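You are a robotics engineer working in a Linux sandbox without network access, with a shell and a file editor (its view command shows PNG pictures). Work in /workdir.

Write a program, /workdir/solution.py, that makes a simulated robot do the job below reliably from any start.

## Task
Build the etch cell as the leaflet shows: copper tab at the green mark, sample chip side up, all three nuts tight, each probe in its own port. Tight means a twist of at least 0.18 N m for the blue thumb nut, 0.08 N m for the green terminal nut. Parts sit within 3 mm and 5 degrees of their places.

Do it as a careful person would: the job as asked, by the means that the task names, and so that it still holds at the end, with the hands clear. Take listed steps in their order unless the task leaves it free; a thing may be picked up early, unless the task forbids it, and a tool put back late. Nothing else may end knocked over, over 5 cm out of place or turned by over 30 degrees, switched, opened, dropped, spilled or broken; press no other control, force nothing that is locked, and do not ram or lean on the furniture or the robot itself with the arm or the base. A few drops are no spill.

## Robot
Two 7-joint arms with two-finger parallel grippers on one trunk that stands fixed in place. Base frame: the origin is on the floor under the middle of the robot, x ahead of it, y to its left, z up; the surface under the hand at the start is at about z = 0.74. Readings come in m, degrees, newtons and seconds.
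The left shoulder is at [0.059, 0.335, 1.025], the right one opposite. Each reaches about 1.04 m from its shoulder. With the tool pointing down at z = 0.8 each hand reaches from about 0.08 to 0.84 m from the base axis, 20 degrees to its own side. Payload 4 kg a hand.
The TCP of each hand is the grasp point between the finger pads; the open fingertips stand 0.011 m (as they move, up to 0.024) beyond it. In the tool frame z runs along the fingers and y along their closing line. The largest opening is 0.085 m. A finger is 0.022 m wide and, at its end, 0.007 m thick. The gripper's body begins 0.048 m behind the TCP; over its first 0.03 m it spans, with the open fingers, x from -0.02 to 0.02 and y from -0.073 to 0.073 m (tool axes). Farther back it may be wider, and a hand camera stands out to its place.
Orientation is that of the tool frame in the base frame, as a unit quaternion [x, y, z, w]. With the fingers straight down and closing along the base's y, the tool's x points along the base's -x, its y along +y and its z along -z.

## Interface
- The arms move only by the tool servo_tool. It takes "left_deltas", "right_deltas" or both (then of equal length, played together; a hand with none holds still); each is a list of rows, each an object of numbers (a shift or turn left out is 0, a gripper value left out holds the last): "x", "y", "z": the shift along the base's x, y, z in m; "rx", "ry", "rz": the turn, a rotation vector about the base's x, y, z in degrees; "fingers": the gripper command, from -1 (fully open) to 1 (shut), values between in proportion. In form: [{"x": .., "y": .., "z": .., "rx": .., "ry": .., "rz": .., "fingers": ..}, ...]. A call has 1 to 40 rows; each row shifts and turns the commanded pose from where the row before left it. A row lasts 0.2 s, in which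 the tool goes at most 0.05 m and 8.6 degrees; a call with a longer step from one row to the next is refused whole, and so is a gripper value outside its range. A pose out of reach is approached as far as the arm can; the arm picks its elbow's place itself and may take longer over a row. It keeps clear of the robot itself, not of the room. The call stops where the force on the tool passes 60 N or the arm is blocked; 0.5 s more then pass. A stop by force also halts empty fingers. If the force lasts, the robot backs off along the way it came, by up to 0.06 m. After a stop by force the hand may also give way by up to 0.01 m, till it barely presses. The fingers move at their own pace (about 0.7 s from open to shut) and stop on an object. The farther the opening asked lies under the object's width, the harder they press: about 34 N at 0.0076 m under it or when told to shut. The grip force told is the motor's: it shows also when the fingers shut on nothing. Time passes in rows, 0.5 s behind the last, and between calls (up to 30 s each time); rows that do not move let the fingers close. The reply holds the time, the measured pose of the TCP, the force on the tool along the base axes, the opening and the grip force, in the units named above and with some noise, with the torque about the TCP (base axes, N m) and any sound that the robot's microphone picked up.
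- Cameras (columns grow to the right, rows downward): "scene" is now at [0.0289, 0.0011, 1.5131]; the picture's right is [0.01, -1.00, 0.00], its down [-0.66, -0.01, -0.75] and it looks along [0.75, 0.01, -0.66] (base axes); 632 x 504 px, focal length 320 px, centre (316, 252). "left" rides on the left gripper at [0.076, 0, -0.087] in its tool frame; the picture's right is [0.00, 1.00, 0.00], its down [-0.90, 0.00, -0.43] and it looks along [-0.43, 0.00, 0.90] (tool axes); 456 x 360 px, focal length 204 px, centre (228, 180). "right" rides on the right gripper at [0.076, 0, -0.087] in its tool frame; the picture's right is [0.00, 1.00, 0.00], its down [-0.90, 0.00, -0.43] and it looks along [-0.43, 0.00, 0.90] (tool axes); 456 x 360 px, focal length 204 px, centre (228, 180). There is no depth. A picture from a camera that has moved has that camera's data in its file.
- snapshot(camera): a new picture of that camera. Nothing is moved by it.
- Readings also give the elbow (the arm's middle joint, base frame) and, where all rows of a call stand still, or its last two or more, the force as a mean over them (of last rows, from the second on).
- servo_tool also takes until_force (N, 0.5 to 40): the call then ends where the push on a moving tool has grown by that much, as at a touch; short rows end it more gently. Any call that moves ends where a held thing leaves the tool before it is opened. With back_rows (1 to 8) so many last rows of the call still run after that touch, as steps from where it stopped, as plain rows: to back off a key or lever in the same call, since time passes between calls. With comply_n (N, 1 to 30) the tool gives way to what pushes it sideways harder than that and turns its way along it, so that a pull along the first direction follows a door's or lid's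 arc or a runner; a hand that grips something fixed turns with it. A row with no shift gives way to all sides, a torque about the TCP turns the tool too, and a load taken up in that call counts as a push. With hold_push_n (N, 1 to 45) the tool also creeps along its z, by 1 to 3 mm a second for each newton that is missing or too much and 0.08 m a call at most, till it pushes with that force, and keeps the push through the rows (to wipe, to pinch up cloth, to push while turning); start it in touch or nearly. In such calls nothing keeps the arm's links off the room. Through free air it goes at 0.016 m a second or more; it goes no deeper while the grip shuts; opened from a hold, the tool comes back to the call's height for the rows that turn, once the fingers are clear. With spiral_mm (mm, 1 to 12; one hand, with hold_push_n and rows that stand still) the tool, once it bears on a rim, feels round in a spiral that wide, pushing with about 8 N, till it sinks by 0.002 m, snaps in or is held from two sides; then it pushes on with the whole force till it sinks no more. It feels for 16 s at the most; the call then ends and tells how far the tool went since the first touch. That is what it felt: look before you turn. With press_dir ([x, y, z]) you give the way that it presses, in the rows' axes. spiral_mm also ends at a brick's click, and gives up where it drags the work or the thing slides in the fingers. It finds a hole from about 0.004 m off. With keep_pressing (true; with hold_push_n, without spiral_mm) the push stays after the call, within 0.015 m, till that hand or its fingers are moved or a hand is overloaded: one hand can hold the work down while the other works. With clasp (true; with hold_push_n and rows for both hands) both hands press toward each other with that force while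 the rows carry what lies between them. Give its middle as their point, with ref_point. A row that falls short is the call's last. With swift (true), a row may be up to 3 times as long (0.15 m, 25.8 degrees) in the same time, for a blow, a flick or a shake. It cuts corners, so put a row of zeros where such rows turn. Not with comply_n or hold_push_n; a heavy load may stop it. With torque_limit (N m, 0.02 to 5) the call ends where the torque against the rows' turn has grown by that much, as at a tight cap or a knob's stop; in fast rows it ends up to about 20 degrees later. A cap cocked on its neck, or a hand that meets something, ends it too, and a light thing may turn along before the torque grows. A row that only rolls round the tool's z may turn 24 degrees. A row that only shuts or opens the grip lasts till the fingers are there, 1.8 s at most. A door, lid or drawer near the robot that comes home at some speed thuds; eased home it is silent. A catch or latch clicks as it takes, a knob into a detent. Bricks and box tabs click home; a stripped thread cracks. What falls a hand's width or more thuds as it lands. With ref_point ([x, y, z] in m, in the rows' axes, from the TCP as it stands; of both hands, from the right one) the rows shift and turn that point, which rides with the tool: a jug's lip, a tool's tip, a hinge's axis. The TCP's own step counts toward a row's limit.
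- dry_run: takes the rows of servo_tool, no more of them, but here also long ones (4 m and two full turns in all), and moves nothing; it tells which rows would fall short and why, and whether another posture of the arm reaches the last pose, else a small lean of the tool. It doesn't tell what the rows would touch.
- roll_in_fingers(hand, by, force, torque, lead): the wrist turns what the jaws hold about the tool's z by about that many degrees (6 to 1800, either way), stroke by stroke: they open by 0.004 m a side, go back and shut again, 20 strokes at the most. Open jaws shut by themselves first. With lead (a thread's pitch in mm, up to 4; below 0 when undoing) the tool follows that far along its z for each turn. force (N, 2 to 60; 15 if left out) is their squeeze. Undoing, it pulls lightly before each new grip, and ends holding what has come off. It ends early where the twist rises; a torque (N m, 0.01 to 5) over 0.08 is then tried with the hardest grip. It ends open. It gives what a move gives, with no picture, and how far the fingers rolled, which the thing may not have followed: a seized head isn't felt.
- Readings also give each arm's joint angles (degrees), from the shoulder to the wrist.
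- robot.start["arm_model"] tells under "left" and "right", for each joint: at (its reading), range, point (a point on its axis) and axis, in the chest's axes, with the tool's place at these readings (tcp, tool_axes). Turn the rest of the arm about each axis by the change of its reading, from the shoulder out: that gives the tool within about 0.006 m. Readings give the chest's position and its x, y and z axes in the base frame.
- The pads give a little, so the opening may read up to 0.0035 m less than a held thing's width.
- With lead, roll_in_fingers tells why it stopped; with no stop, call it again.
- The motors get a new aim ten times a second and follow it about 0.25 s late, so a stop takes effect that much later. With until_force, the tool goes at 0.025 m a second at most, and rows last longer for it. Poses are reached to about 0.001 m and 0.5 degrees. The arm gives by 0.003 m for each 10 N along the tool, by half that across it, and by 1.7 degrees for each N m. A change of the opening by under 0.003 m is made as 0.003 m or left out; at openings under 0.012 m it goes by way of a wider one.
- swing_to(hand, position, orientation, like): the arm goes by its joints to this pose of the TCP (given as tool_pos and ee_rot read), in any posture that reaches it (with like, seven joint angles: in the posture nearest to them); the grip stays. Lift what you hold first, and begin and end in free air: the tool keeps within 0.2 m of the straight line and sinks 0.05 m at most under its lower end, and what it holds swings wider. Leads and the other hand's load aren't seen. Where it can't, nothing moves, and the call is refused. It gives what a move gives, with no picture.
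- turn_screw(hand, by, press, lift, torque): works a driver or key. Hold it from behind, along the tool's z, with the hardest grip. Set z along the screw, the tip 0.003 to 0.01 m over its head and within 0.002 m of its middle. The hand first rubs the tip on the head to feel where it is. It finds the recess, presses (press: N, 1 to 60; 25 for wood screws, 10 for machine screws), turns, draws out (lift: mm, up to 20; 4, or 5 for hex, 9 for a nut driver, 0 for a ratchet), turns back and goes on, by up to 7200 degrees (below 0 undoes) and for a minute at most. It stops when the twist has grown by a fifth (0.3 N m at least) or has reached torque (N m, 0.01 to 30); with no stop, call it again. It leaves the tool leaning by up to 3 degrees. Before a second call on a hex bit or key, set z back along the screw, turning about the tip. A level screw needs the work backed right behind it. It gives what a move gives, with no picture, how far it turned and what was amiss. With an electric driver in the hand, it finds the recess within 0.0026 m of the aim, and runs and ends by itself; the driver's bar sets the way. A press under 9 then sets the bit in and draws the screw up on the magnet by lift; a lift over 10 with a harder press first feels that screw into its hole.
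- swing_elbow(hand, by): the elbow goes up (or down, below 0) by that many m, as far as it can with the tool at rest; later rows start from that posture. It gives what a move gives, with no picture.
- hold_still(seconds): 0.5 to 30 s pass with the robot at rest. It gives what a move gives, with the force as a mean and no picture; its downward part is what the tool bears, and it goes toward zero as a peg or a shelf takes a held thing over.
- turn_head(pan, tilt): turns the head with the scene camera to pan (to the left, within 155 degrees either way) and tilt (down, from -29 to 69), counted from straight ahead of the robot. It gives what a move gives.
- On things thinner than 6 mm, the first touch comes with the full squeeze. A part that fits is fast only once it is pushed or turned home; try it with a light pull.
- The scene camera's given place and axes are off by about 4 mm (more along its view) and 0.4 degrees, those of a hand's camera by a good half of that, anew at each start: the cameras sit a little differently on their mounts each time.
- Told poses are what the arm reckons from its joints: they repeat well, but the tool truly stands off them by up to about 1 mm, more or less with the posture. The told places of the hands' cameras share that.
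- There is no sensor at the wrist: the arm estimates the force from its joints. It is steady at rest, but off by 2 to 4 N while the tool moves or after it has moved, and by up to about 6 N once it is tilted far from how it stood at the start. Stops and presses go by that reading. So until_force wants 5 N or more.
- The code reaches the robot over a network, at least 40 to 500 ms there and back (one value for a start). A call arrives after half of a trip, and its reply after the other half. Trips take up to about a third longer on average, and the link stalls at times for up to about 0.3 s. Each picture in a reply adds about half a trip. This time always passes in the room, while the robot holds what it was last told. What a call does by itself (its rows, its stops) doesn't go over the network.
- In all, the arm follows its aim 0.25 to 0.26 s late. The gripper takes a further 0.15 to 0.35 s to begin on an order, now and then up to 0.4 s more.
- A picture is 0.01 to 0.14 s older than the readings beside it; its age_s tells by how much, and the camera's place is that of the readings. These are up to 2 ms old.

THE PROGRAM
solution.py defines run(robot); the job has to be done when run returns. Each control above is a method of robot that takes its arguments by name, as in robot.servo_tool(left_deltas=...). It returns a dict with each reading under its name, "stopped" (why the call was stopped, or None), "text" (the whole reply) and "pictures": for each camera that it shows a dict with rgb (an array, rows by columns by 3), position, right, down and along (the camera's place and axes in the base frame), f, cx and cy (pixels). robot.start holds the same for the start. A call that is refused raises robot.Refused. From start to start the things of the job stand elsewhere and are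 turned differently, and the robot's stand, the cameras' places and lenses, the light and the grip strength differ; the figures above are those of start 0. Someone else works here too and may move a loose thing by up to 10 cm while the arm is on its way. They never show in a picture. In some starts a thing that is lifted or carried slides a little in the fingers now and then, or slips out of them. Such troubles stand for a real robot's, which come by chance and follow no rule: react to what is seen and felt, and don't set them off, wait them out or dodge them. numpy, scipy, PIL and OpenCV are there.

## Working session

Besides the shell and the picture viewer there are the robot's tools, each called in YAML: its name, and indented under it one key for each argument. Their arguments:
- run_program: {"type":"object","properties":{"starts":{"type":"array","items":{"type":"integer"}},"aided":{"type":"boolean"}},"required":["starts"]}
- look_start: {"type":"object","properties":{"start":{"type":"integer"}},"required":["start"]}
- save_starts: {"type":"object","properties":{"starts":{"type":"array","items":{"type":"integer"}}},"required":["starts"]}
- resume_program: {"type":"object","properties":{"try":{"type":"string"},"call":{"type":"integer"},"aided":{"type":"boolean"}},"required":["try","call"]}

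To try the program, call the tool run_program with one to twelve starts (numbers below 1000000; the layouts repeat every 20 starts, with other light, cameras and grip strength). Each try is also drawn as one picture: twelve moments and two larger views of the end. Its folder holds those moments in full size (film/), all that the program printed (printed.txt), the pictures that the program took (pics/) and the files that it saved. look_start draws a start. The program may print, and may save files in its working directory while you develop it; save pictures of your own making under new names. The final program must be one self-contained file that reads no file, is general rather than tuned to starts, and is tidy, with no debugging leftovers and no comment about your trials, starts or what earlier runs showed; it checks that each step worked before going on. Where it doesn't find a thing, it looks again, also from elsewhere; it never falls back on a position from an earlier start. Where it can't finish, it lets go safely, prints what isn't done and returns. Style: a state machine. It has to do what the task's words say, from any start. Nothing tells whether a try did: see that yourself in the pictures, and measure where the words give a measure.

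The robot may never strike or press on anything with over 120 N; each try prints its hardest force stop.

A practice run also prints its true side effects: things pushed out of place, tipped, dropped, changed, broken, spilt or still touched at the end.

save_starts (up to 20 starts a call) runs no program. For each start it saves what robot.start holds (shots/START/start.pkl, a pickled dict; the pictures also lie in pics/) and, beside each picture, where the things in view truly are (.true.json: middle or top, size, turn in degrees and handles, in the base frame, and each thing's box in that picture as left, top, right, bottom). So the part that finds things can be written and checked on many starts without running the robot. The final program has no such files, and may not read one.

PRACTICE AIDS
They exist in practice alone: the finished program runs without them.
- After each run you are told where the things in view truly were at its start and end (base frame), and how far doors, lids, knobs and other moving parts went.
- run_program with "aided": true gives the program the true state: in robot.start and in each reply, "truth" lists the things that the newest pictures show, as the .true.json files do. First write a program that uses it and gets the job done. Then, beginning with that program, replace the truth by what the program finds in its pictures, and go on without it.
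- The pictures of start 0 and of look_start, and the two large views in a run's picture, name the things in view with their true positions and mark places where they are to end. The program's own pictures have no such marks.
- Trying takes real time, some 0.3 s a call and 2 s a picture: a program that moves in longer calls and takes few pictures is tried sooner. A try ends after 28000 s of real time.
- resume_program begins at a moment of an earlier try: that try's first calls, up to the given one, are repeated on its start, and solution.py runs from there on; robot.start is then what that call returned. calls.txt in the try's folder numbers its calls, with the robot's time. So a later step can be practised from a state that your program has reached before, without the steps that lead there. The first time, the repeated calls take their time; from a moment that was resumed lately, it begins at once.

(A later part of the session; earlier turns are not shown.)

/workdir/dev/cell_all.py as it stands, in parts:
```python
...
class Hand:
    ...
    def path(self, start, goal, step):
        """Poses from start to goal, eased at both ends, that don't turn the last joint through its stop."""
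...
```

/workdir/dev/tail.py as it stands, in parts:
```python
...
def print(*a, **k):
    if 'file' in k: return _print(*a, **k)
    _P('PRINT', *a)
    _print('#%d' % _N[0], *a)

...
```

run_program:
  starts: [266,212,250,264,214,257,213,231,268,263,279,265]
  aided: false

```text
start 266: the program ran to its end; ended at 2244 s after 1045 calls; force stops 0; side effects: none; picture: runs/038_start266/film.png
truly, at the start (base frame, m): etch cell base middle [0.668, -0.092, 0.779], turned -90.0 degrees; copper contact plate middle [0.553, 0.298, 0.761], turned 98.0 degrees; beige sample plate middle [0.672, 0.185, 0.761], turned -90.0 degrees; purple chip sample middle [0.525, 0.105, 0.753], turned -90.0 degrees; black seal plate middle [0.75, 0.185, 0.758], turned -90.0 degrees; white cell body middle [0.685, -0.345, 0.775], turned -90.0 degrees; orange spacer ring middle [0.6, -0.373, 0.75], turned -90.0 degrees; orange spacer ring middle [0.6, -0.429, 0.75], turned -90.0 degrees; grey cell lid middle [0.595, -0.283, 0.756], turned -90.0 degrees; red counter electrode middle [0.762, -0.367, 0.787], turned -90.0 degrees; blue reference electrode middle [0.762, -0.279, 0.787], turned -90.0 degrees; black heat probe middle [0.762, -0.411, 0.787], turned -90.0 degrees; yellow gas tube middle [0.762, -0.323, 0.787], turned -90.0 degrees; blue thumb nut middle [0.515, -0.336, 0.756], turned 99.0 degrees; blue thumb nut middle [0.613, -0.527, 0.748], turned -94.0 degrees; green terminal nut middle [0.813, 0.155, 0.75], turned 78.0 degrees
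truly, at the end (base frame, m): etch cell base middle [0.668, -0.092, 0.779], turned -90.0 degrees; copper contact plate middle [0.644, -0.092, 0.77], turned -90.0 degrees; beige sample plate middle [0.668, -0.092, 0.771], turned -90.0 degrees; white cell body middle [0.668, -0.092, 0.808], turned -90.0 degrees; grey cell lid middle [0.669, -0.092, 0.838], turned -90.0 degrees; blue thumb nut middle [0.668, -0.006, 0.806], turned 109.0 degrees; blue thumb nut middle [0.669, -0.178, 0.806], turned 18.0 degrees; green terminal nut middle [0.612, -0.092, 0.774], turned 69.0 degrees; probe parts board middle [0.64, -0.345, 0.767], turned -90.0 degrees
#73 copper plate: the left hand did not get where it was sent: stopped in row 6 (left hand): the held thing left the tool; the commanded pose is now the measured one
#203 purple chip sample: it is no longer where it was seen
#213 purple chip sample: looking for it
#1045 The etch cell is built.
steps done 15 calls 1045 real 3874 cpu 75 MB 150

start 212: the program ran to its end; ended at 2086 s after 961 calls; force stops 0; side effects: none; picture: runs/038_start212/film.png
truly, at the start (base frame, m): etch cell base middle [0.66, -0.034, 0.779], turned -86.0 degrees; copper contact plate middle [0.571, 0.235, 0.765], turned -90.0 degrees; beige sample plate middle [0.672, 0.235, 0.761], turned -90.0 degrees; purple chip sample middle [0.525, 0.155, 0.753], turned -90.0 degrees; black seal plate middle [0.75, 0.235, 0.758], turned -90.0 degrees; white cell body middle [0.685, -0.295, 0.775], turned -90.0 degrees; orange spacer ring middle [0.67, -0.428, 0.742], turned -124.0 degrees; orange spacer ring middle [0.541, -0.248, 0.75], turned 79.0 degrees; grey cell lid middle [0.595, -0.233, 0.756], turned -90.0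 degrees; red counter electrode middle [0.762, -0.317, 0.787], turned -90.0 degrees; blue reference electrode middle [0.762, -0.229, 0.787], turned -90.0 degrees; black heat probe middle [0.762, -0.361, 0.787], turned -90.0 degrees; yellow gas tube middle [0.762, -0.273, 0.787], turned -90.0 degrees; blue thumb nut middle [0.506, -0.335, 0.756], turned -87.0 degrees; blue thumb nut middle [0.484, -0.423, 0.75], turned -86.0 degrees; green terminal nut middle [0.464, 0.339, 0.75], turned 99.0 degrees
truly, at the end (base frame, m): etch cell base middle [0.66, -0.034, 0.779], turned -86.0 degrees; copper contact plate middle [0.636, -0.036, 0.77], turned -86.0 degrees; beige sample plate middle [0.661, -0.034, 0.771], turned -86.0 degrees; black seal plate middle [0.661, -0.034, 0.778], turned -86.0 degrees; white cell body middle [0.66, -0.034, 0.808], turned -86.0 degrees; orange spacer ring middle [0.667, -0.119, 0.795], turned -124.0 degrees; grey cell lid middle [0.66, -0.034, 0.838], turned -86.0 degrees; red counter electrode middle [0.658, 0.0, 0.839], turned -45.0 degrees; blue reference electrode middle [0.659, -0.023, 0.839], turned -46.0 degrees; black heat probe middle [0.662, -0.046, 0.839], turned -15.0 degrees; yellow gas tube middle [0.663, -0.068, 0.839], turned -45.0 degrees; blue thumb nut middle [0.654, 0.052, 0.806], turned -55.0 degrees; blue thumb nut middle [0.666, -0.12, 0.806], turned -28.0 degrees; green terminal nut middle [0.604, -0.038, 0.774], turned -101.0 degrees; probe parts board middle [0.64, -0.295, 0.767], turned -90.0 degrees; plate parts board middle [0.64, 0.235, 0.748], turned -90.0 degrees
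#961 The etch cell is built.
steps done 15 calls 961 real 3723 cpu 67 MB 150

start 250: the program ran to its end; ended at 2119 s after 905 calls; force stops 0; side effects: none; picture: runs/038_start250/film.png
truly, at the start (base frame, m): etch cell base middle [0.687, -0.033, 0.779], turned -85.0 degrees; copper contact plate middle [0.483, 0.213, 0.76], turned 0.0 degrees; beige sample plate middle [0.672, 0.235, 0.761], turned -90.0 degrees; purple chip sample middle [0.525, 0.155, 0.753], turned -90.0 degrees; black seal plate middle [0.75, 0.235, 0.758], turned -90.0 degrees; white cell body middle [0.685, -0.295, 0.775], turned -90.0 degrees; orange spacer ring middle [0.76, -0.394, 0.75], turned 8.0 degrees; orange spacer ring middle [0.534, -0.24, 0.75], turned -158.0 degrees; grey cell lid middle [0.595, -0.233, 0.756], turned -90.0 degrees; red counter electrode middle [0.762, -0.317, 0.787], turned -90.0 degrees; blue reference electrode middle [0.762, -0.229, 0.787], turned -90.0 degrees; black heat probe middle [0.762, -0.361, 0.787], turned -90.0 degrees; yellow gas tube middle [0.762, -0.273, 0.787], turned -90.0 degrees; blue thumb nut middle [0.594, -0.329, 0.756], turned 46.0 degrees; blue thumb nut middle [0.507, -0.371, 0.756], turned -142.0 degrees; green terminal nut middle [0.493, 0.384, 0.75], turned -171.0 degrees
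truly, at the end (base frame, m): etch cell base middle [0.687, -0.033, 0.779], turned -85.0 degrees; copper contact plate middle [0.663, -0.035, 0.77], turned -85.0 degrees; beige sample plate middle [0.688, -0.033, 0.771], turned -85.0 degrees; black seal plate middle [0.687, -0.033, 0.778], turned -85.0 degrees; white cell body middle [0.687, -0.033, 0.808], turned -85.0 degrees; orange spacer ring middle [0.694, -0.119, 0.795], turned 8.0 degrees; orange spacer ring middle [0.68, 0.052, 0.795], turned -158.0 degrees; grey cell lid middle [0.688, -0.033, 0.838], turned -86.0 degrees; blue reference electrode middle [0.687, -0.022, 0.839], turned -60.0 degrees; black heat probe middle [0.689, -0.045, 0.839], turned -61.0 degrees; yellow gas tube middle [0.69, -0.067, 0.839], turned -60.0 degrees; blue thumb nut middle [0.68, 0.053, 0.806], turned 68.0 degrees; blue thumb nut middle [0.694, -0.119, 0.806], turned -129.0 degrees; green terminal nut middle [0.631, -0.038, 0.774], turned 113.0 degrees; probe parts board middle [0.64, -0.295, 0.767], turned -90.0 degrees; plate parts board middle [0.64, 0.235, 0.748], turned -90.0 degrees
#905 The etch cell is built.
steps done 15 calls 905 real 3754 cpu 85 MB 150

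start 264: the program ran to its end; ended at 2110 s after 941 calls; force stops 0; side effects: none; picture: runs/038_start264/film.png
truly, at the start (base frame, m): etch cell base middle [0.644, 0.017, 0.779], turned -93.0 degrees; copper contact plate middle [0.571, 0.285, 0.765], turned -90.0 degrees; beige sample plate middle [0.672, 0.285, 0.761], turned -90.0 degrees; purple chip sample middle [0.525, 0.205, 0.753], turned -90.0 degrees; black seal plate middle [0.75, 0.285, 0.758], turned -90.0 degrees; white cell body middle [0.685, -0.245, 0.775], turned -90.0 degrees; orange spacer ring middle [0.526, -0.225, 0.75], turned -12.0 degrees; orange spacer ring middle [0.605, -0.342, 0.75], turned -146.0 degrees; grey cell lid middle [0.595, -0.183, 0.756], turned -90.0 degrees; red counter electrode middle [0.762, -0.267, 0.787], turned -90.0 degrees; blue reference electrode middle [0.762, -0.179, 0.787], turned -90.0 degrees; black heat probe middle [0.762, -0.311, 0.787], turned -90.0 degrees; yellow gas tube middle [0.762, -0.223, 0.787], turned -90.0 degrees; blue thumb nut middle [0.532, -0.302, 0.756], turned -175.0 degrees; blue thumb nut middle [0.511, -0.351, 0.756], turned 54.0 degrees; green terminal nut middle [0.687, 0.431, 0.75], turned 4.0 degrees
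truly, at the end (base frame, m): etch cell base middle [0.644, 0.017, 0.779], turned -93.0 degrees; copper contact plate middle [0.62, 0.018, 0.77], turned -93.0 degrees; beige sample plate middle [0.644, 0.017, 0.771], turned -93.0 degrees; purple chip sample middle [0.645, 0.017, 0.771], turned -105.0 degrees; white cell body middle [0.644, 0.017, 0.808], turned -93.0 degrees; orange spacer ring middle [0.64, -0.068, 0.795], turned -146.0 degrees; grey cell lid middle [0.644, 0.016, 0.838], turned -93.0 degrees; blue thumb nut middle [0.649, 0.103, 0.806], turned -129.0 degrees; blue thumb nut middle [0.639, -0.069, 0.806], turned 50.0 degrees; green terminal nut middle [0.588, 0.02, 0.774], turned 159.0 degrees; plate parts board middle [0.64, 0.285, 0.748], turned -90.0 degrees; probe parts board middle [0.64, -0.245, 0.767], turned -90.0 degrees
#696 grey lid: it is no longer where it was seen
#706 grey lid: looking for it
#941 The etch cell is built.
steps done 15 calls 941 real 3741 cpu 81 MB 150

start 214: the program ran to its end; ended at 2061 s after 912 calls; force stops 0; side effects: none; picture: runs/038_start214/film.png
truly, at the start (base frame, m): etch cell base middle [0.636, -0.068, 0.779], turned -91.0 degrees; copper contact plate middle [0.568, 0.216, 0.765], turned -94.0 degrees; beige sample plate middle [0.668, 0.209, 0.761], turned -94.0 degrees; purple chip sample middle [0.516, 0.14, 0.753], turned -94.0 degrees; black seal plate middle [0.746, 0.203, 0.758], turned -94.0 degrees; white cell body middle [0.685, -0.345, 0.775], turned -90.0 degrees; orange spacer ring middle [0.532, -0.287, 0.75], turned 45.0 degrees; orange spacer ring middle [0.618, -0.402, 0.75], turned -117.0 degrees; grey cell lid middle [0.595, -0.283,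 0.756], turned -90.0 degrees; red counter electrode middle [0.762, -0.367, 0.787], turned -90.0 degrees; blue reference electrode middle [0.762, -0.279, 0.787], turned -90.0 degrees; black heat probe middle [0.762, -0.411, 0.787], turned -90.0 degrees; yellow gas tube middle [0.762, -0.323, 0.787], turned -90.0 degrees; blue thumb nut middle [0.479, -0.311, 0.75], turned 87.0 degrees; blue thumb nut middle [0.557, -0.434, 0.756], turned -154.0 degrees; green terminal nut middle [0.528, 0.299, 0.756], turned 86.0 degrees
truly, at the end (base frame, m): etch cell base middle [0.636, -0.068, 0.779], turned -90.0 degrees; copper contact plate middle [0.612, -0.068, 0.77], turned -91.0 degrees; beige sample plate middle [0.635, -0.067, 0.771], turned -91.0 degrees; white cell body middle [0.636, -0.068, 0.808], turned -90.0 degrees; orange spacer ring middle [0.636, 0.017, 0.795], turned 60.0 degrees; orange spacer ring middle [0.635, -0.153, 0.795], turned -87.0 degrees; grey cell lid middle [0.636, -0.068, 0.838], turned -91.0 degrees; red counter electrode middle [0.636, -0.034, 0.839], turned -15.0 degrees; blue reference electrode middle [0.636, -0.057, 0.839], turned -31.0 degrees; black heat probe middle [0.635, -0.08, 0.839], turned -15.0 degrees; yellow gas tube middle [0.635, -0.103, 0.839], turned -30.0 degrees; blue thumb nut middle [0.636, 0.018, 0.806], turned 93.0 degrees; blue thumb nut middle [0.635, -0.154, 0.806], turned -142.0 degrees; green terminal nut middle [0.58, -0.068, 0.774], turned -24.0 degrees; probe parts board middle [0.64, -0.345, 0.767], turned -90.0 degrees; plate parts board middle [0.636, 0.211, 0.748], turned -94.0 degrees
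#438 blue thumb nut: it is no longer where it was seen
#448 blue thumb nut: looking for it
#912 The etch cell is built.
steps done 15 calls 912 real 3638 cpu 63 MB 150

start 257: the program ran to its end; ended at 2042 s after 927 calls; force stops 0; side effects: none; picture: runs/038_start257/film.png
truly, at the start (base frame, m): etch cell base middle [0.659, 0.073, 0.779], turned -85.0 degrees; copper contact plate middle [0.571, 0.349, 0.765], turned -91.0 degrees; beige sample plate middle [0.672, 0.346, 0.761], turned -91.0 degrees; purple chip sample middle [0.523, 0.27, 0.753], turned -91.0 degrees; black seal plate middle [0.75, 0.345, 0.758], turned -91.0 degrees; white cell body middle [0.685, -0.195, 0.775], turned -90.0 degrees; orange spacer ring middle [0.764, -0.292, 0.75], turned -132.0 degrees; orange spacer ring middle [0.627, -0.218, 0.75], turned -40.0 degrees; grey cell lid middle [0.595, -0.133, 0.756], turned -90.0 degrees; red counter electrode middle [0.762, -0.217, 0.787], turned -90.0 degrees; blue reference electrode middle [0.762, -0.129, 0.787], turned -90.0 degrees; black heat probe middle [0.762, -0.261, 0.787], turned -90.0 degrees; yellow gas tube middle [0.762, -0.173, 0.787], turned -90.0 degrees; blue thumb nut middle [0.517, -0.194, 0.756], turned -176.0 degrees; blue thumb nut middle [0.535, -0.281, 0.756], turned 90.0 degrees; green terminal nut middle [0.527, 0.43, 0.756], turned 89.0 degrees
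truly, at the end (base frame, m): etch cell base middle [0.659, 0.073, 0.779], turned -85.0 degrees; copper contact plate middle [0.635, 0.07, 0.77], turned -85.0 degrees; beige sample plate middle [0.659, 0.073, 0.771], turned -85.0 degrees; white cell body middle [0.658, 0.073, 0.808], turned -85.0 degrees; orange spacer ring middle [0.666, -0.013, 0.795], turned -133.0 degrees; grey cell lid middle [0.658, 0.072, 0.838], turned -85.0 degrees; red counter electrode middle [0.655, 0.106, 0.839], turned -74.0 degrees; blue reference electrode middle [0.657, 0.083, 0.839], turned -72.0 degrees; black heat probe middle [0.659, 0.06, 0.839], turned -74.0 degrees; yellow gas tube middle [0.661, 0.038, 0.839], turned -75.0 degrees; blue thumb nut middle [0.651, 0.158, 0.806], turned -168.0 degrees; blue thumb nut middle [0.666, -0.013, 0.806], turned 112.0 degrees; green terminal nut middle [0.603, 0.067, 0.774], turned -46.0 degrees; plate parts board middle [0.64, 0.347, 0.748], turned -91.0 degrees
#152 purple chip sample: it is no longer where it was seen
#162 purple chip sample: looking for it
#479 green terminal nut: looking for it
#926 The etch cell is built.
steps done 15 calls 926 real 3848 cpu 116 MB 150

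start 213: the program ran to its end; ended at 2322 s after 1026 calls; force stops 0; side effects: none; picture: runs/038_start213/film.png
truly, at the start (base frame, m): etch cell base middle [0.63, -0.076, 0.779], turned -94.0 degrees; copper contact plate middle [0.571, 0.185, 0.765], turned -90.0 degrees; beige sample plate middle [0.672, 0.185, 0.761], turned -90.0 degrees; purple chip sample middle [0.525, 0.105, 0.753], turned -90.0 degrees; black seal plate middle [0.75, 0.185, 0.758], turned -90.0 degrees; white cell body middle [0.685, -0.345, 0.775], turned -90.0 degrees; orange spacer ring middle [0.578, -0.402, 0.75], turned -20.0 degrees; orange spacer ring middle [0.617, -0.441, 0.75], turned 7.0 degrees; grey cell lid middle [0.595, -0.283, 0.756], turned -90.0 degrees; red counter electrode middle [0.762, -0.367, 0.787], turned -90.0 degrees; blue reference electrode middle [0.762, -0.279, 0.787], turned -90.0 degrees; black heat probe middle [0.762, -0.411, 0.787], turned -90.0 degrees; yellow gas tube middle [0.762, -0.323, 0.787], turned -90.0 degrees; blue thumb nut middle [0.535, -0.373, 0.756], turned 90.0 degrees; blue thumb nut middle [0.535, -0.431, 0.756], turned 90.0 degrees; green terminal nut middle [0.688, 0.33, 0.75], turned -18.0 degrees
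truly, at the end (base frame, m): etch cell base middle [0.63, -0.076, 0.779], turned -94.0 degrees; copper contact plate middle [0.607, -0.074, 0.77], turned -94.0 degrees; beige sample plate middle [0.63, -0.076, 0.771], turned -95.0 degrees; black seal plate middle [0.631, -0.076, 0.778], turned -95.0 degrees; white cell body middle [0.63, -0.076, 0.808], turned -94.0 degrees; orange spacer ring middle [0.624, -0.162, 0.795], turned 7.0 degrees; grey cell lid middle [0.63, -0.076, 0.838], turned -94.0 degrees; red counter electrode middle [0.632, -0.042, 0.839], turned -14.0 degrees; blue reference electrode middle [0.631, -0.065, 0.839], turned -30.0 degrees; black heat probe middle [0.629, -0.087, 0.839], turned -14.0 degrees; yellow gas tube middle [0.627, -0.111, 0.839], turned -30.0 degrees; blue thumb nut middle [0.637, 0.01, 0.806], turned 110.0 degrees; blue thumb nut middle [0.624, -0.162, 0.806], turned 95.0 degrees; green terminal nut middle [0.575, -0.072, 0.774], turned -146.0 degrees; probe parts board middle [0.64, -0.345, 0.767], turned -90.0 degrees
#205 black seal plate: the left hand did not get where it was sent: stopped in row 14 (left hand): the held thing left the tool; the commanded pose is now the measured one
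#212 black seal plate: looking for it
#521 green terminal nut: the left hand did not get where it was sent: stopped in row 21 (left hand): the held thing left the tool; the commanded pose is now the measured one
#528 green terminal nut: looking for it
#1026 The etch cell is built.
steps done 15 calls 1026 real 4135 cpu 91 MB 150

start 231: the program ran to its end; ended at 1978 s after 902 calls; force stops 0; side effects: none; picture: runs/038_start231/film.png
truly, at the start (base frame, m): etch cell base middle [0.642, -0.025, 0.779], turned -91.0 degrees; copper contact plate middle [0.564, 0.257, 0.765], turned -86.0 degrees; beige sample plate middle [0.664, 0.264, 0.761], turned -86.0 degrees; purple chip sample middle [0.523, 0.174, 0.753], turned -86.0 degrees; black seal plate middle [0.742, 0.269, 0.758], turned -86.0 degrees; white cell body middle [0.685, -0.295, 0.775], turned -90.0 degrees; orange spacer ring middle [0.528, -0.251, 0.75], turned -157.0 degrees; orange spacer ring middle [0.6, -0.379, 0.75], turned -90.0 degrees; grey cell lid middle [0.595, -0.233, 0.756], turned -90.0 degrees; red counter electrode middle [0.762, -0.317, 0.787], turned -90.0 degrees; blue reference electrode middle [0.762, -0.229, 0.787], turned -90.0 degrees; black heat probe middle [0.762, -0.361, 0.787], turned -90.0 degrees; yellow gas tube middle [0.762, -0.273, 0.787], turned -90.0 degrees; blue thumb nut middle [0.479, -0.266, 0.75], turned 56.0 degrees; blue thumb nut middle [0.508, -0.383, 0.756], turned 102.0 degrees; green terminal nut middle [0.496, 0.258, 0.756], turned 0.0 degrees
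truly, at the end (base frame, m): etch cell base middle [0.643, -0.025, 0.779], turned -91.0 degrees; copper contact plate middle [0.619, -0.025, 0.77], turned -91.0 degrees; beige sample plate middle [0.643, -0.025, 0.771], turned -91.0 degrees; white cell body middle [0.642, -0.024, 0.808], turned -91.0 degrees; orange spacer ring middle [0.644, 0.061, 0.795], turned -145.0 degrees; orange spacer ring middle [0.642, -0.111, 0.795], turned -63.0 degrees; grey cell lid middle [0.642, -0.025, 0.838], turned -91.0 degrees; red counter electrode middle [0.643, 0.009, 0.839], turned -45.0 degrees; blue reference electrode middle [0.643, -0.014, 0.839], turned -45.0 degrees; black heat probe middle [0.643, -0.037, 0.839], turned -15.0 degrees; yellow gas tube middle [0.642, -0.059, 0.839], turned -45.0 degrees; blue thumb nut middle [0.644, 0.061, 0.806], turned 26.0 degrees; blue thumb nut middle [0.641, -0.111, 0.806], turned 105.0 degrees; green terminal nut middle [0.587, -0.024, 0.774], turned -108.0 degrees; probe parts board middle [0.641, -0.295, 0.767], turned -90.0 degrees; plate parts board middle [0.633, 0.262, 0.748], turned -86.0 degrees
#902 The etch cell is built.
steps done 15 calls 902 real 3644 cpu 61 MB 150

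start 268: the program ran to its end; ended at 2150 s after 880 calls; force stops 0; side effects: none; picture: runs/038_start268/film.png
truly, at the start (base frame, m): etch cell base middle [0.639, -0.025, 0.779], turned -94.0 degrees; copper contact plate middle [0.571, 0.235, 0.765], turned -90.0 degrees; beige sample plate middle [0.672, 0.235, 0.761], turned -90.0 degrees; purple chip sample middle [0.525, 0.155, 0.753], turned -90.0 degrees; black seal plate middle [0.75, 0.235, 0.758], turned -90.0 degrees; white cell body middle [0.685, -0.295, 0.775], turned -90.0 degrees; orange spacer ring middle [0.6, -0.326, 0.75], turned 32.0 degrees; grey cell lid middle [0.595, -0.233, 0.756], turned -90.0 degrees; red counter electrode middle [0.762, -0.317, 0.787], turned -90.0 degrees; blue reference electrode middle [0.762, -0.229, 0.787], turned -90.0 degrees; black heat probe middle [0.762, -0.361, 0.787], turned -90.0 degrees; yellow gas tube middle [0.762, -0.273, 0.787], turned -90.0 degrees; blue thumb nut middle [0.528, -0.369, 0.756], turned 2.0 degrees; blue thumb nut middle [0.576, -0.398, 0.756], turned -78.0 degrees; green terminal nut middle [0.48, 0.306, 0.75], turned 81.0 degrees; plate parts board middle [0.64, 0.235, 0.748], turned -90.0 degrees
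truly, at the end (base frame, m): etch cell base middle [0.639, -0.025, 0.779], turned -94.0 degrees; copper contact plate middle [0.615, -0.023, 0.77], turned -94.0 degrees; beige sample plate middle [0.639, -0.025, 0.771], turned -94.0 degrees; black seal plate middle [0.64, -0.025, 0.778], turned -94.0 degrees; white cell body middle [0.639, -0.025, 0.808], turned -94.0 degrees; grey cell lid middle [0.64, -0.025, 0.838], turned -94.0 degrees; blue thumb nut middle [0.645, 0.061, 0.806], turned 48.0 degrees; blue thumb nut middle [0.633, -0.111, 0.806], turned -69.0 degrees; green terminal nut middle [0.583, -0.021, 0.774], turned 177.0 degrees; probe parts board middle [0.64, -0.295, 0.767], turned -90.0 degrees; plate parts board middle [0.64, 0.235, 0.748], turned -90.0 degrees
#880 The etch cell is built.
steps done 15 calls 880 real 3718 cpu 61 MB 150

start 263: the program ran to its end; ended at 2163 s after 904 calls; force stops 0; side effects: none; picture: runs/038_start263/film.png
truly, at the start (base frame, m): etch cell base middle [0.654, -0.038, 0.779], turned -90.0 degrees; copper contact plate middle [0.572, 0.272, 0.765], turned -93.0 degrees; beige sample plate middle [0.673, 0.266, 0.761], turned -93.0 degrees; purple chip sample middle [0.521, 0.195, 0.753], turned -93.0 degrees; black seal plate middle [0.751, 0.261, 0.758], turned -93.0 degrees; white cell body middle [0.685, -0.295, 0.775], turned -90.0 degrees; orange spacer ring middle [0.487, -0.427, 0.742], turned -122.0 degrees; orange spacer ring middle [0.615, -0.367, 0.75], turned 125.0 degrees; grey cell lid middle [0.595, -0.233, 0.756], turned -90.0 degrees; red counter electrode middle [0.762, -0.317, 0.787], turned -90.0 degrees; blue reference electrode middle [0.762,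 -0.229, 0.787], turned -90.0 degrees; black heat probe middle [0.762, -0.361, 0.787], turned -90.0 degrees; yellow gas tube middle [0.762, -0.273, 0.787], turned -90.0 degrees; blue thumb nut middle [0.526, -0.276, 0.756], turned 67.0 degrees; blue thumb nut middle [0.535, -0.381, 0.756], turned 90.0 degrees; green terminal nut middle [0.531, 0.355, 0.756], turned 87.0 degrees
truly, at the end (base frame, m): etch cell base middle [0.654, -0.038, 0.779], turned -90.0 degrees; copper contact plate middle [0.63, -0.039, 0.77], turned -91.0 degrees; beige sample plate middle [0.654, -0.039, 0.771], turned -90.0 degrees; white cell body middle [0.654, -0.039, 0.808], turned -90.0 degrees; orange spacer ring middle [0.653, -0.125, 0.795], turned -93.0 degrees; orange spacer ring middle [0.655, 0.047, 0.795], turned 155.0 degrees; grey cell lid middle [0.654, -0.039, 0.838], turned -91.0 degrees; blue thumb nut middle [0.655, 0.048, 0.806], turned 95.0 degrees; blue thumb nut middle [0.654, -0.124, 0.806], turned 100.0 degrees; green terminal nut middle [0.598, -0.038, 0.774], turned -20.0 degrees; probe parts board middle [0.64, -0.295, 0.767], turned -90.0 degrees; plate parts board middle [0.641, 0.268, 0.748], turned -93.0 degrees
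#75 copper plate: the left hand did not get where it was sent: stopped in row 4 (left hand): the held thing left the tool; the commanded pose is now the measured one
#904 The etch cell is built.
steps done 15 calls 904 real 3934 cpu 62 MB 150

start 279: the program ran to its end; ended at 1932 s after 869 calls; force stops 0; side effects: none; picture: runs/038_start279/film.png
truly, at the start (base frame, m): etch cell base middle [0.634, -0.037, 0.779], turned -94.0 degrees; copper contact plate middle [0.571, 0.235, 0.765], turned -90.0 degrees; beige sample plate middle [0.672, 0.235, 0.761], turned -90.0 degrees; purple chip sample middle [0.525, 0.155, 0.753], turned -90.0 degrees; black seal plate middle [0.75, 0.235, 0.758], turned -90.0 degrees; white cell body middle [0.685, -0.295, 0.775], turned -90.0 degrees; orange spacer ring middle [0.577, -0.326, 0.75], turned -66.0 degrees; orange spacer ring middle [0.536, -0.26, 0.75], turned 127.0 degrees; grey cell lid middle [0.595, -0.233, 0.756], turned -90.0 degrees; red counter electrode middle [0.762, -0.317, 0.787], turned -90.0 degrees; blue reference electrode middle [0.762, -0.229, 0.787], turned -90.0 degrees; black heat probe middle [0.762, -0.361, 0.787], turned -90.0 degrees; yellow gas tube middle [0.762, -0.273, 0.787], turned -90.0 degrees; blue thumb nut middle [0.535, -0.323, 0.756], turned 90.0 degrees; blue thumb nut middle [0.519, -0.379, 0.756], turned 31.0 degrees; green terminal nut middle [0.48, 0.265, 0.748], turned 158.0 degrees
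truly, at the end (base frame, m): etch cell base middle [0.634, -0.037, 0.779], turned -94.0 degrees; copper contact plate middle [0.61, -0.036, 0.77], turned -94.0 degrees; beige sample plate middle [0.634, -0.037, 0.771], turned -94.0 degrees; black seal plate middle [0.634, -0.038, 0.778], turned -94.0 degrees; white cell body middle [0.634, -0.038, 0.808], turned -94.0 degrees; grey cell lid middle [0.634, -0.038, 0.838], turned -94.0 degrees; red counter electrode middle [0.636, -0.004, 0.839], turned -30.0 degrees; blue thumb nut middle [0.639, 0.049, 0.806], turned 110.0 degrees; blue thumb nut middle [0.628, -0.123, 0.806], turned 45.0 degrees; green terminal nut middle [0.578, -0.034, 0.774], turned 119.0 degrees; probe parts board middle [0.64, -0.295, 0.767], turned -90.0 degrees; plate parts board middle [0.64, 0.235, 0.748], turned -90.0 degrees
#869 The etch cell is built.
steps done 15 calls 869 real 3612 cpu 82 MB 150

start 265: the program ran to its end; ended at 2156 s after 856 calls; force stops 0; side effects: none; picture: runs/038_start265/film.png
truly, at the start (base frame, m): etch cell base middle [0.644, -0.023, 0.779], turned -95.0 degrees; copper contact plate middle [0.567, 0.264, 0.765], turned -87.0 degrees; beige sample plate middle [0.668, 0.269, 0.761], turned -87.0 degrees; purple chip sample middle [0.525, 0.182, 0.753], turned -87.0 degrees; black seal plate middle [0.746, 0.273, 0.758], turned -87.0 degrees; white cell body middle [0.685, -0.295, 0.775], turned -90.0 degrees; orange spacer ring middle [0.574, -0.312, 0.75], turned -8.0 degrees; orange spacer ring middle [0.6, -0.397, 0.75], turned -21.0 degrees; grey cell lid middle [0.595, -0.233, 0.756], turned -90.0 degrees; red counter electrode middle [0.762, -0.317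, 0.787], turned -90.0 degrees; blue reference electrode middle [0.762, -0.229, 0.787], turned -90.0 degrees; black heat probe middle [0.762, -0.361, 0.787], turned -90.0 degrees; yellow gas tube middle [0.762, -0.273, 0.787], turned -90.0 degrees; blue thumb nut middle [0.48, -0.363, 0.75], turned -111.0 degrees; blue thumb nut middle [0.535, -0.381, 0.756], turned 90.0 degrees; green terminal nut middle [0.517, 0.342, 0.756], turned 93.0 degrees
truly, at the end (base frame, m): etch cell base middle [0.643, -0.023, 0.779], turned -95.0 degrees; copper contact plate middle [0.619, -0.021, 0.77], turned -95.0 degrees; beige sample plate middle [0.643, -0.022, 0.771], turned -95.0 degrees; white cell body middle [0.643, -0.023, 0.808], turned -95.0 degrees; orange spacer ring middle [0.651, 0.062, 0.795], turned -8.0 degrees; orange spacer ring middle [0.635, -0.109, 0.795], turned -20.0 degrees; grey cell lid middle [0.643, -0.023, 0.838], turned -95.0 degrees; red counter electrode middle [0.647, 0.011, 0.839], turned -60.0 degrees; blue reference electrode middle [0.644, -0.012, 0.839], turned -31.0 degrees; black heat probe middle [0.643, -0.034, 0.839], turned -14.0 degrees; yellow gas tube middle [0.641, -0.057, 0.839], turned -31.0 degrees; blue thumb nut middle [0.651, 0.063, 0.806], turned -35.0 degrees; blue thumb nut middle [0.635, -0.109, 0.806], turned 97.0 degrees; green terminal nut middle [0.587, -0.018, 0.774], turned -22.0 degrees; probe parts board middle [0.64, -0.295, 0.767], turned -90.0 degrees; plate parts board middle [0.636, 0.267, 0.748], turned -87.0 degrees
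#856 The etch cell is built.
steps done 15 calls 856 real 3730 cpu 61 MB 151
```

```bash
cd /workdir; ls; cat dev/build.sh; ls runs | tail -8; wc -l src/*.py
```

```text
dev
pics
runs
shots
solution.py
src
src_bak_021
src_bak_025
src_bak_027
src_bak_028
src_bak_031
start0
#!/bin/bash
# build.sh dev '{"stop":["NEXT_STEP",0]}' | build.sh final
cd /workdir
if [ "$1" = dev ]; then cat src/*.py dev/tail.py > solution.py; echo "${2:-{\}}" > dev/cfg.json; else cat src/*.py > solution.py; fi
python3 -m py_compile solution.py && rm -rf __pycache__
038_start250
038_start257
038_start263
038_start264
038_start265
038_start266
038_start268
038_start279
   402 src/a_model.py
   703 src/b_vision.py
   209 src/c_arm.py
   212 src/d_plan.py
   232 src/e_world.py
   571 src/f_job.py
  2329 total
```

```bash
cd /workdir; cp -r src src_bak_038; dev/build.sh final; wc -l solution.py; grep -n -i -E "pickle|open\(|debug|truth|TODO|start[0-9]|imwrite|\.save\(" solution.py | head -20; python3 -m pyflakes solution.py 2>/dev/null | head; ls runs/038_start266
```

```text
2329 solution.py
calls.txt
film
film.png
log.txt
meta.pkl
pics
printed.txt
solution.py
states
views
```

View /workdir/runs/038_start266/film.png

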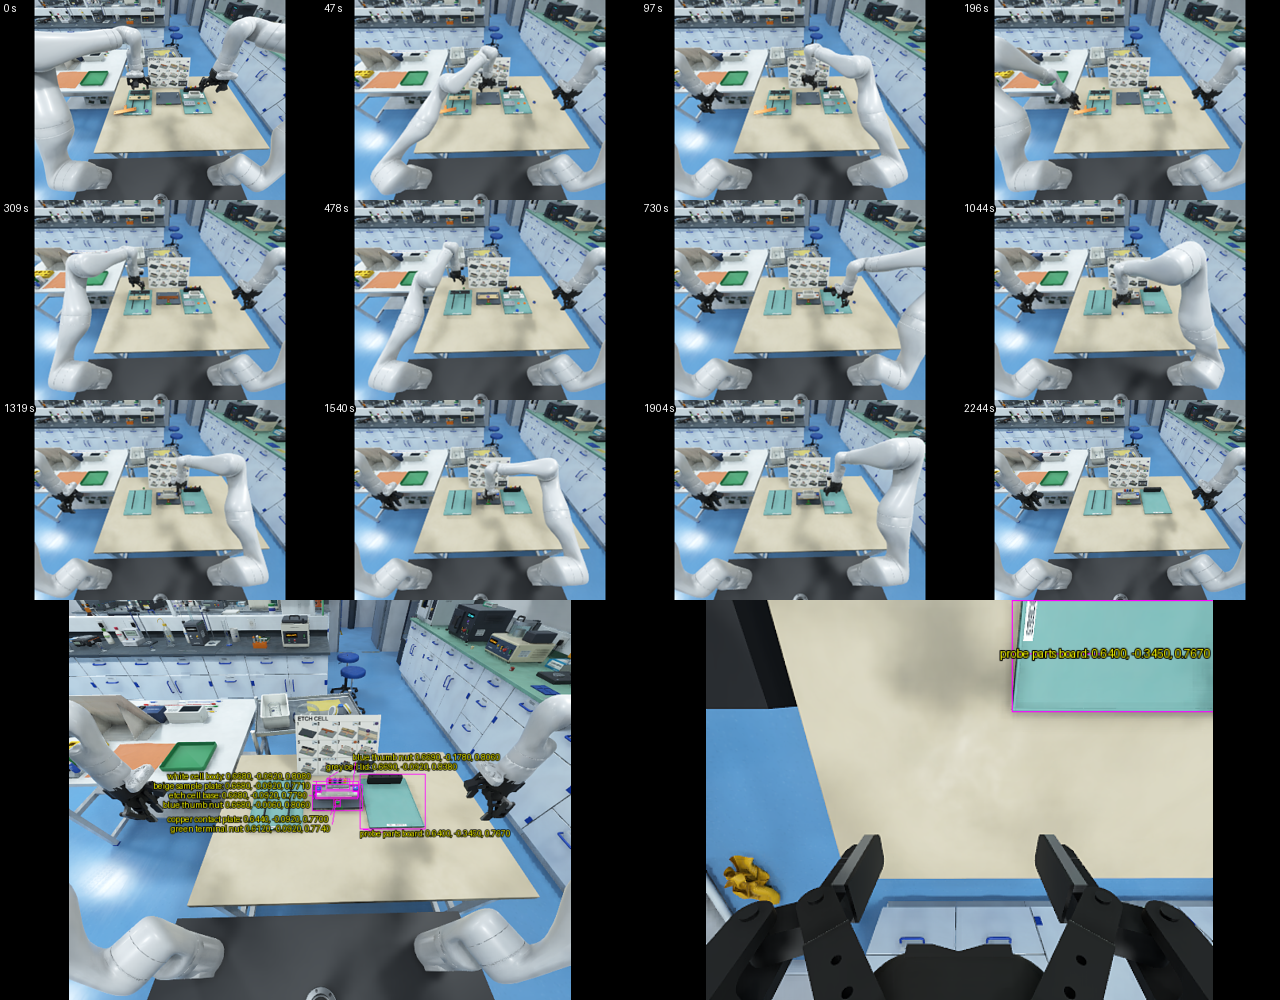

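```bash
cd /workdir; for s in 266 264 268 263 279 250; do ls runs/038_start$s/pics | grep png | tail -4 | tr '\n' ' '; echo; done; cat runs/038_start266/printed.txt | tail -15
```

```text
983_right.png 986_right.png 989_right.png 992_right.png 
982_right.png 985_right.png 994_right.png 997_right.png 
931_right.png 934_right.png 939_right.png 942_right.png 
957_right.png 960_right.png 964_right.png 967_right.png 
918_right.png 921_right.png 925_right.png 928_right.png 
958_right.png 961_right.png 965_right.png 968_right.png 
#73 copper plate: the left hand did not get where it was sent: stopped in row 6 (left hand): the held thing left the tool; the commanded pose is now the measured one
#203 purple chip sample: it is no longer where it was seen
#213 purple chip sample: looking for it
#1045 The etch cell is built.
steps done 15 calls 1045 real 3874 cpu 75 MB 150
```

```bash
cd /workdir; python3 - <<'E'
from PIL import Image
import os
ims=[]
for s in (266,264,268,263,279,250):
    d=f'runs/038_start{s}/pics'
    fs=sorted([f for f in os.listdir(d) if f.endswith('.png')],key=lambda f:int(f.split('_')[0]))
    ims.append(Image.open(os.path.join(d,fs[-1])).convert('RGB'))
    print(s,fs[-1])
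W,H=456,360
o=Image.new('RGB',(W*3,H*2))
for i,im in enumerate(ims): o.paste(im.resize((W,H)),((i%3)*W,(i//3)*H))
o.save('pics/a.png')
E
```

```text
266 1109_right.png
264 1004_right.png
268 942_right.png
263 967_right.png
279 928_right.png
250 968_right.png
```

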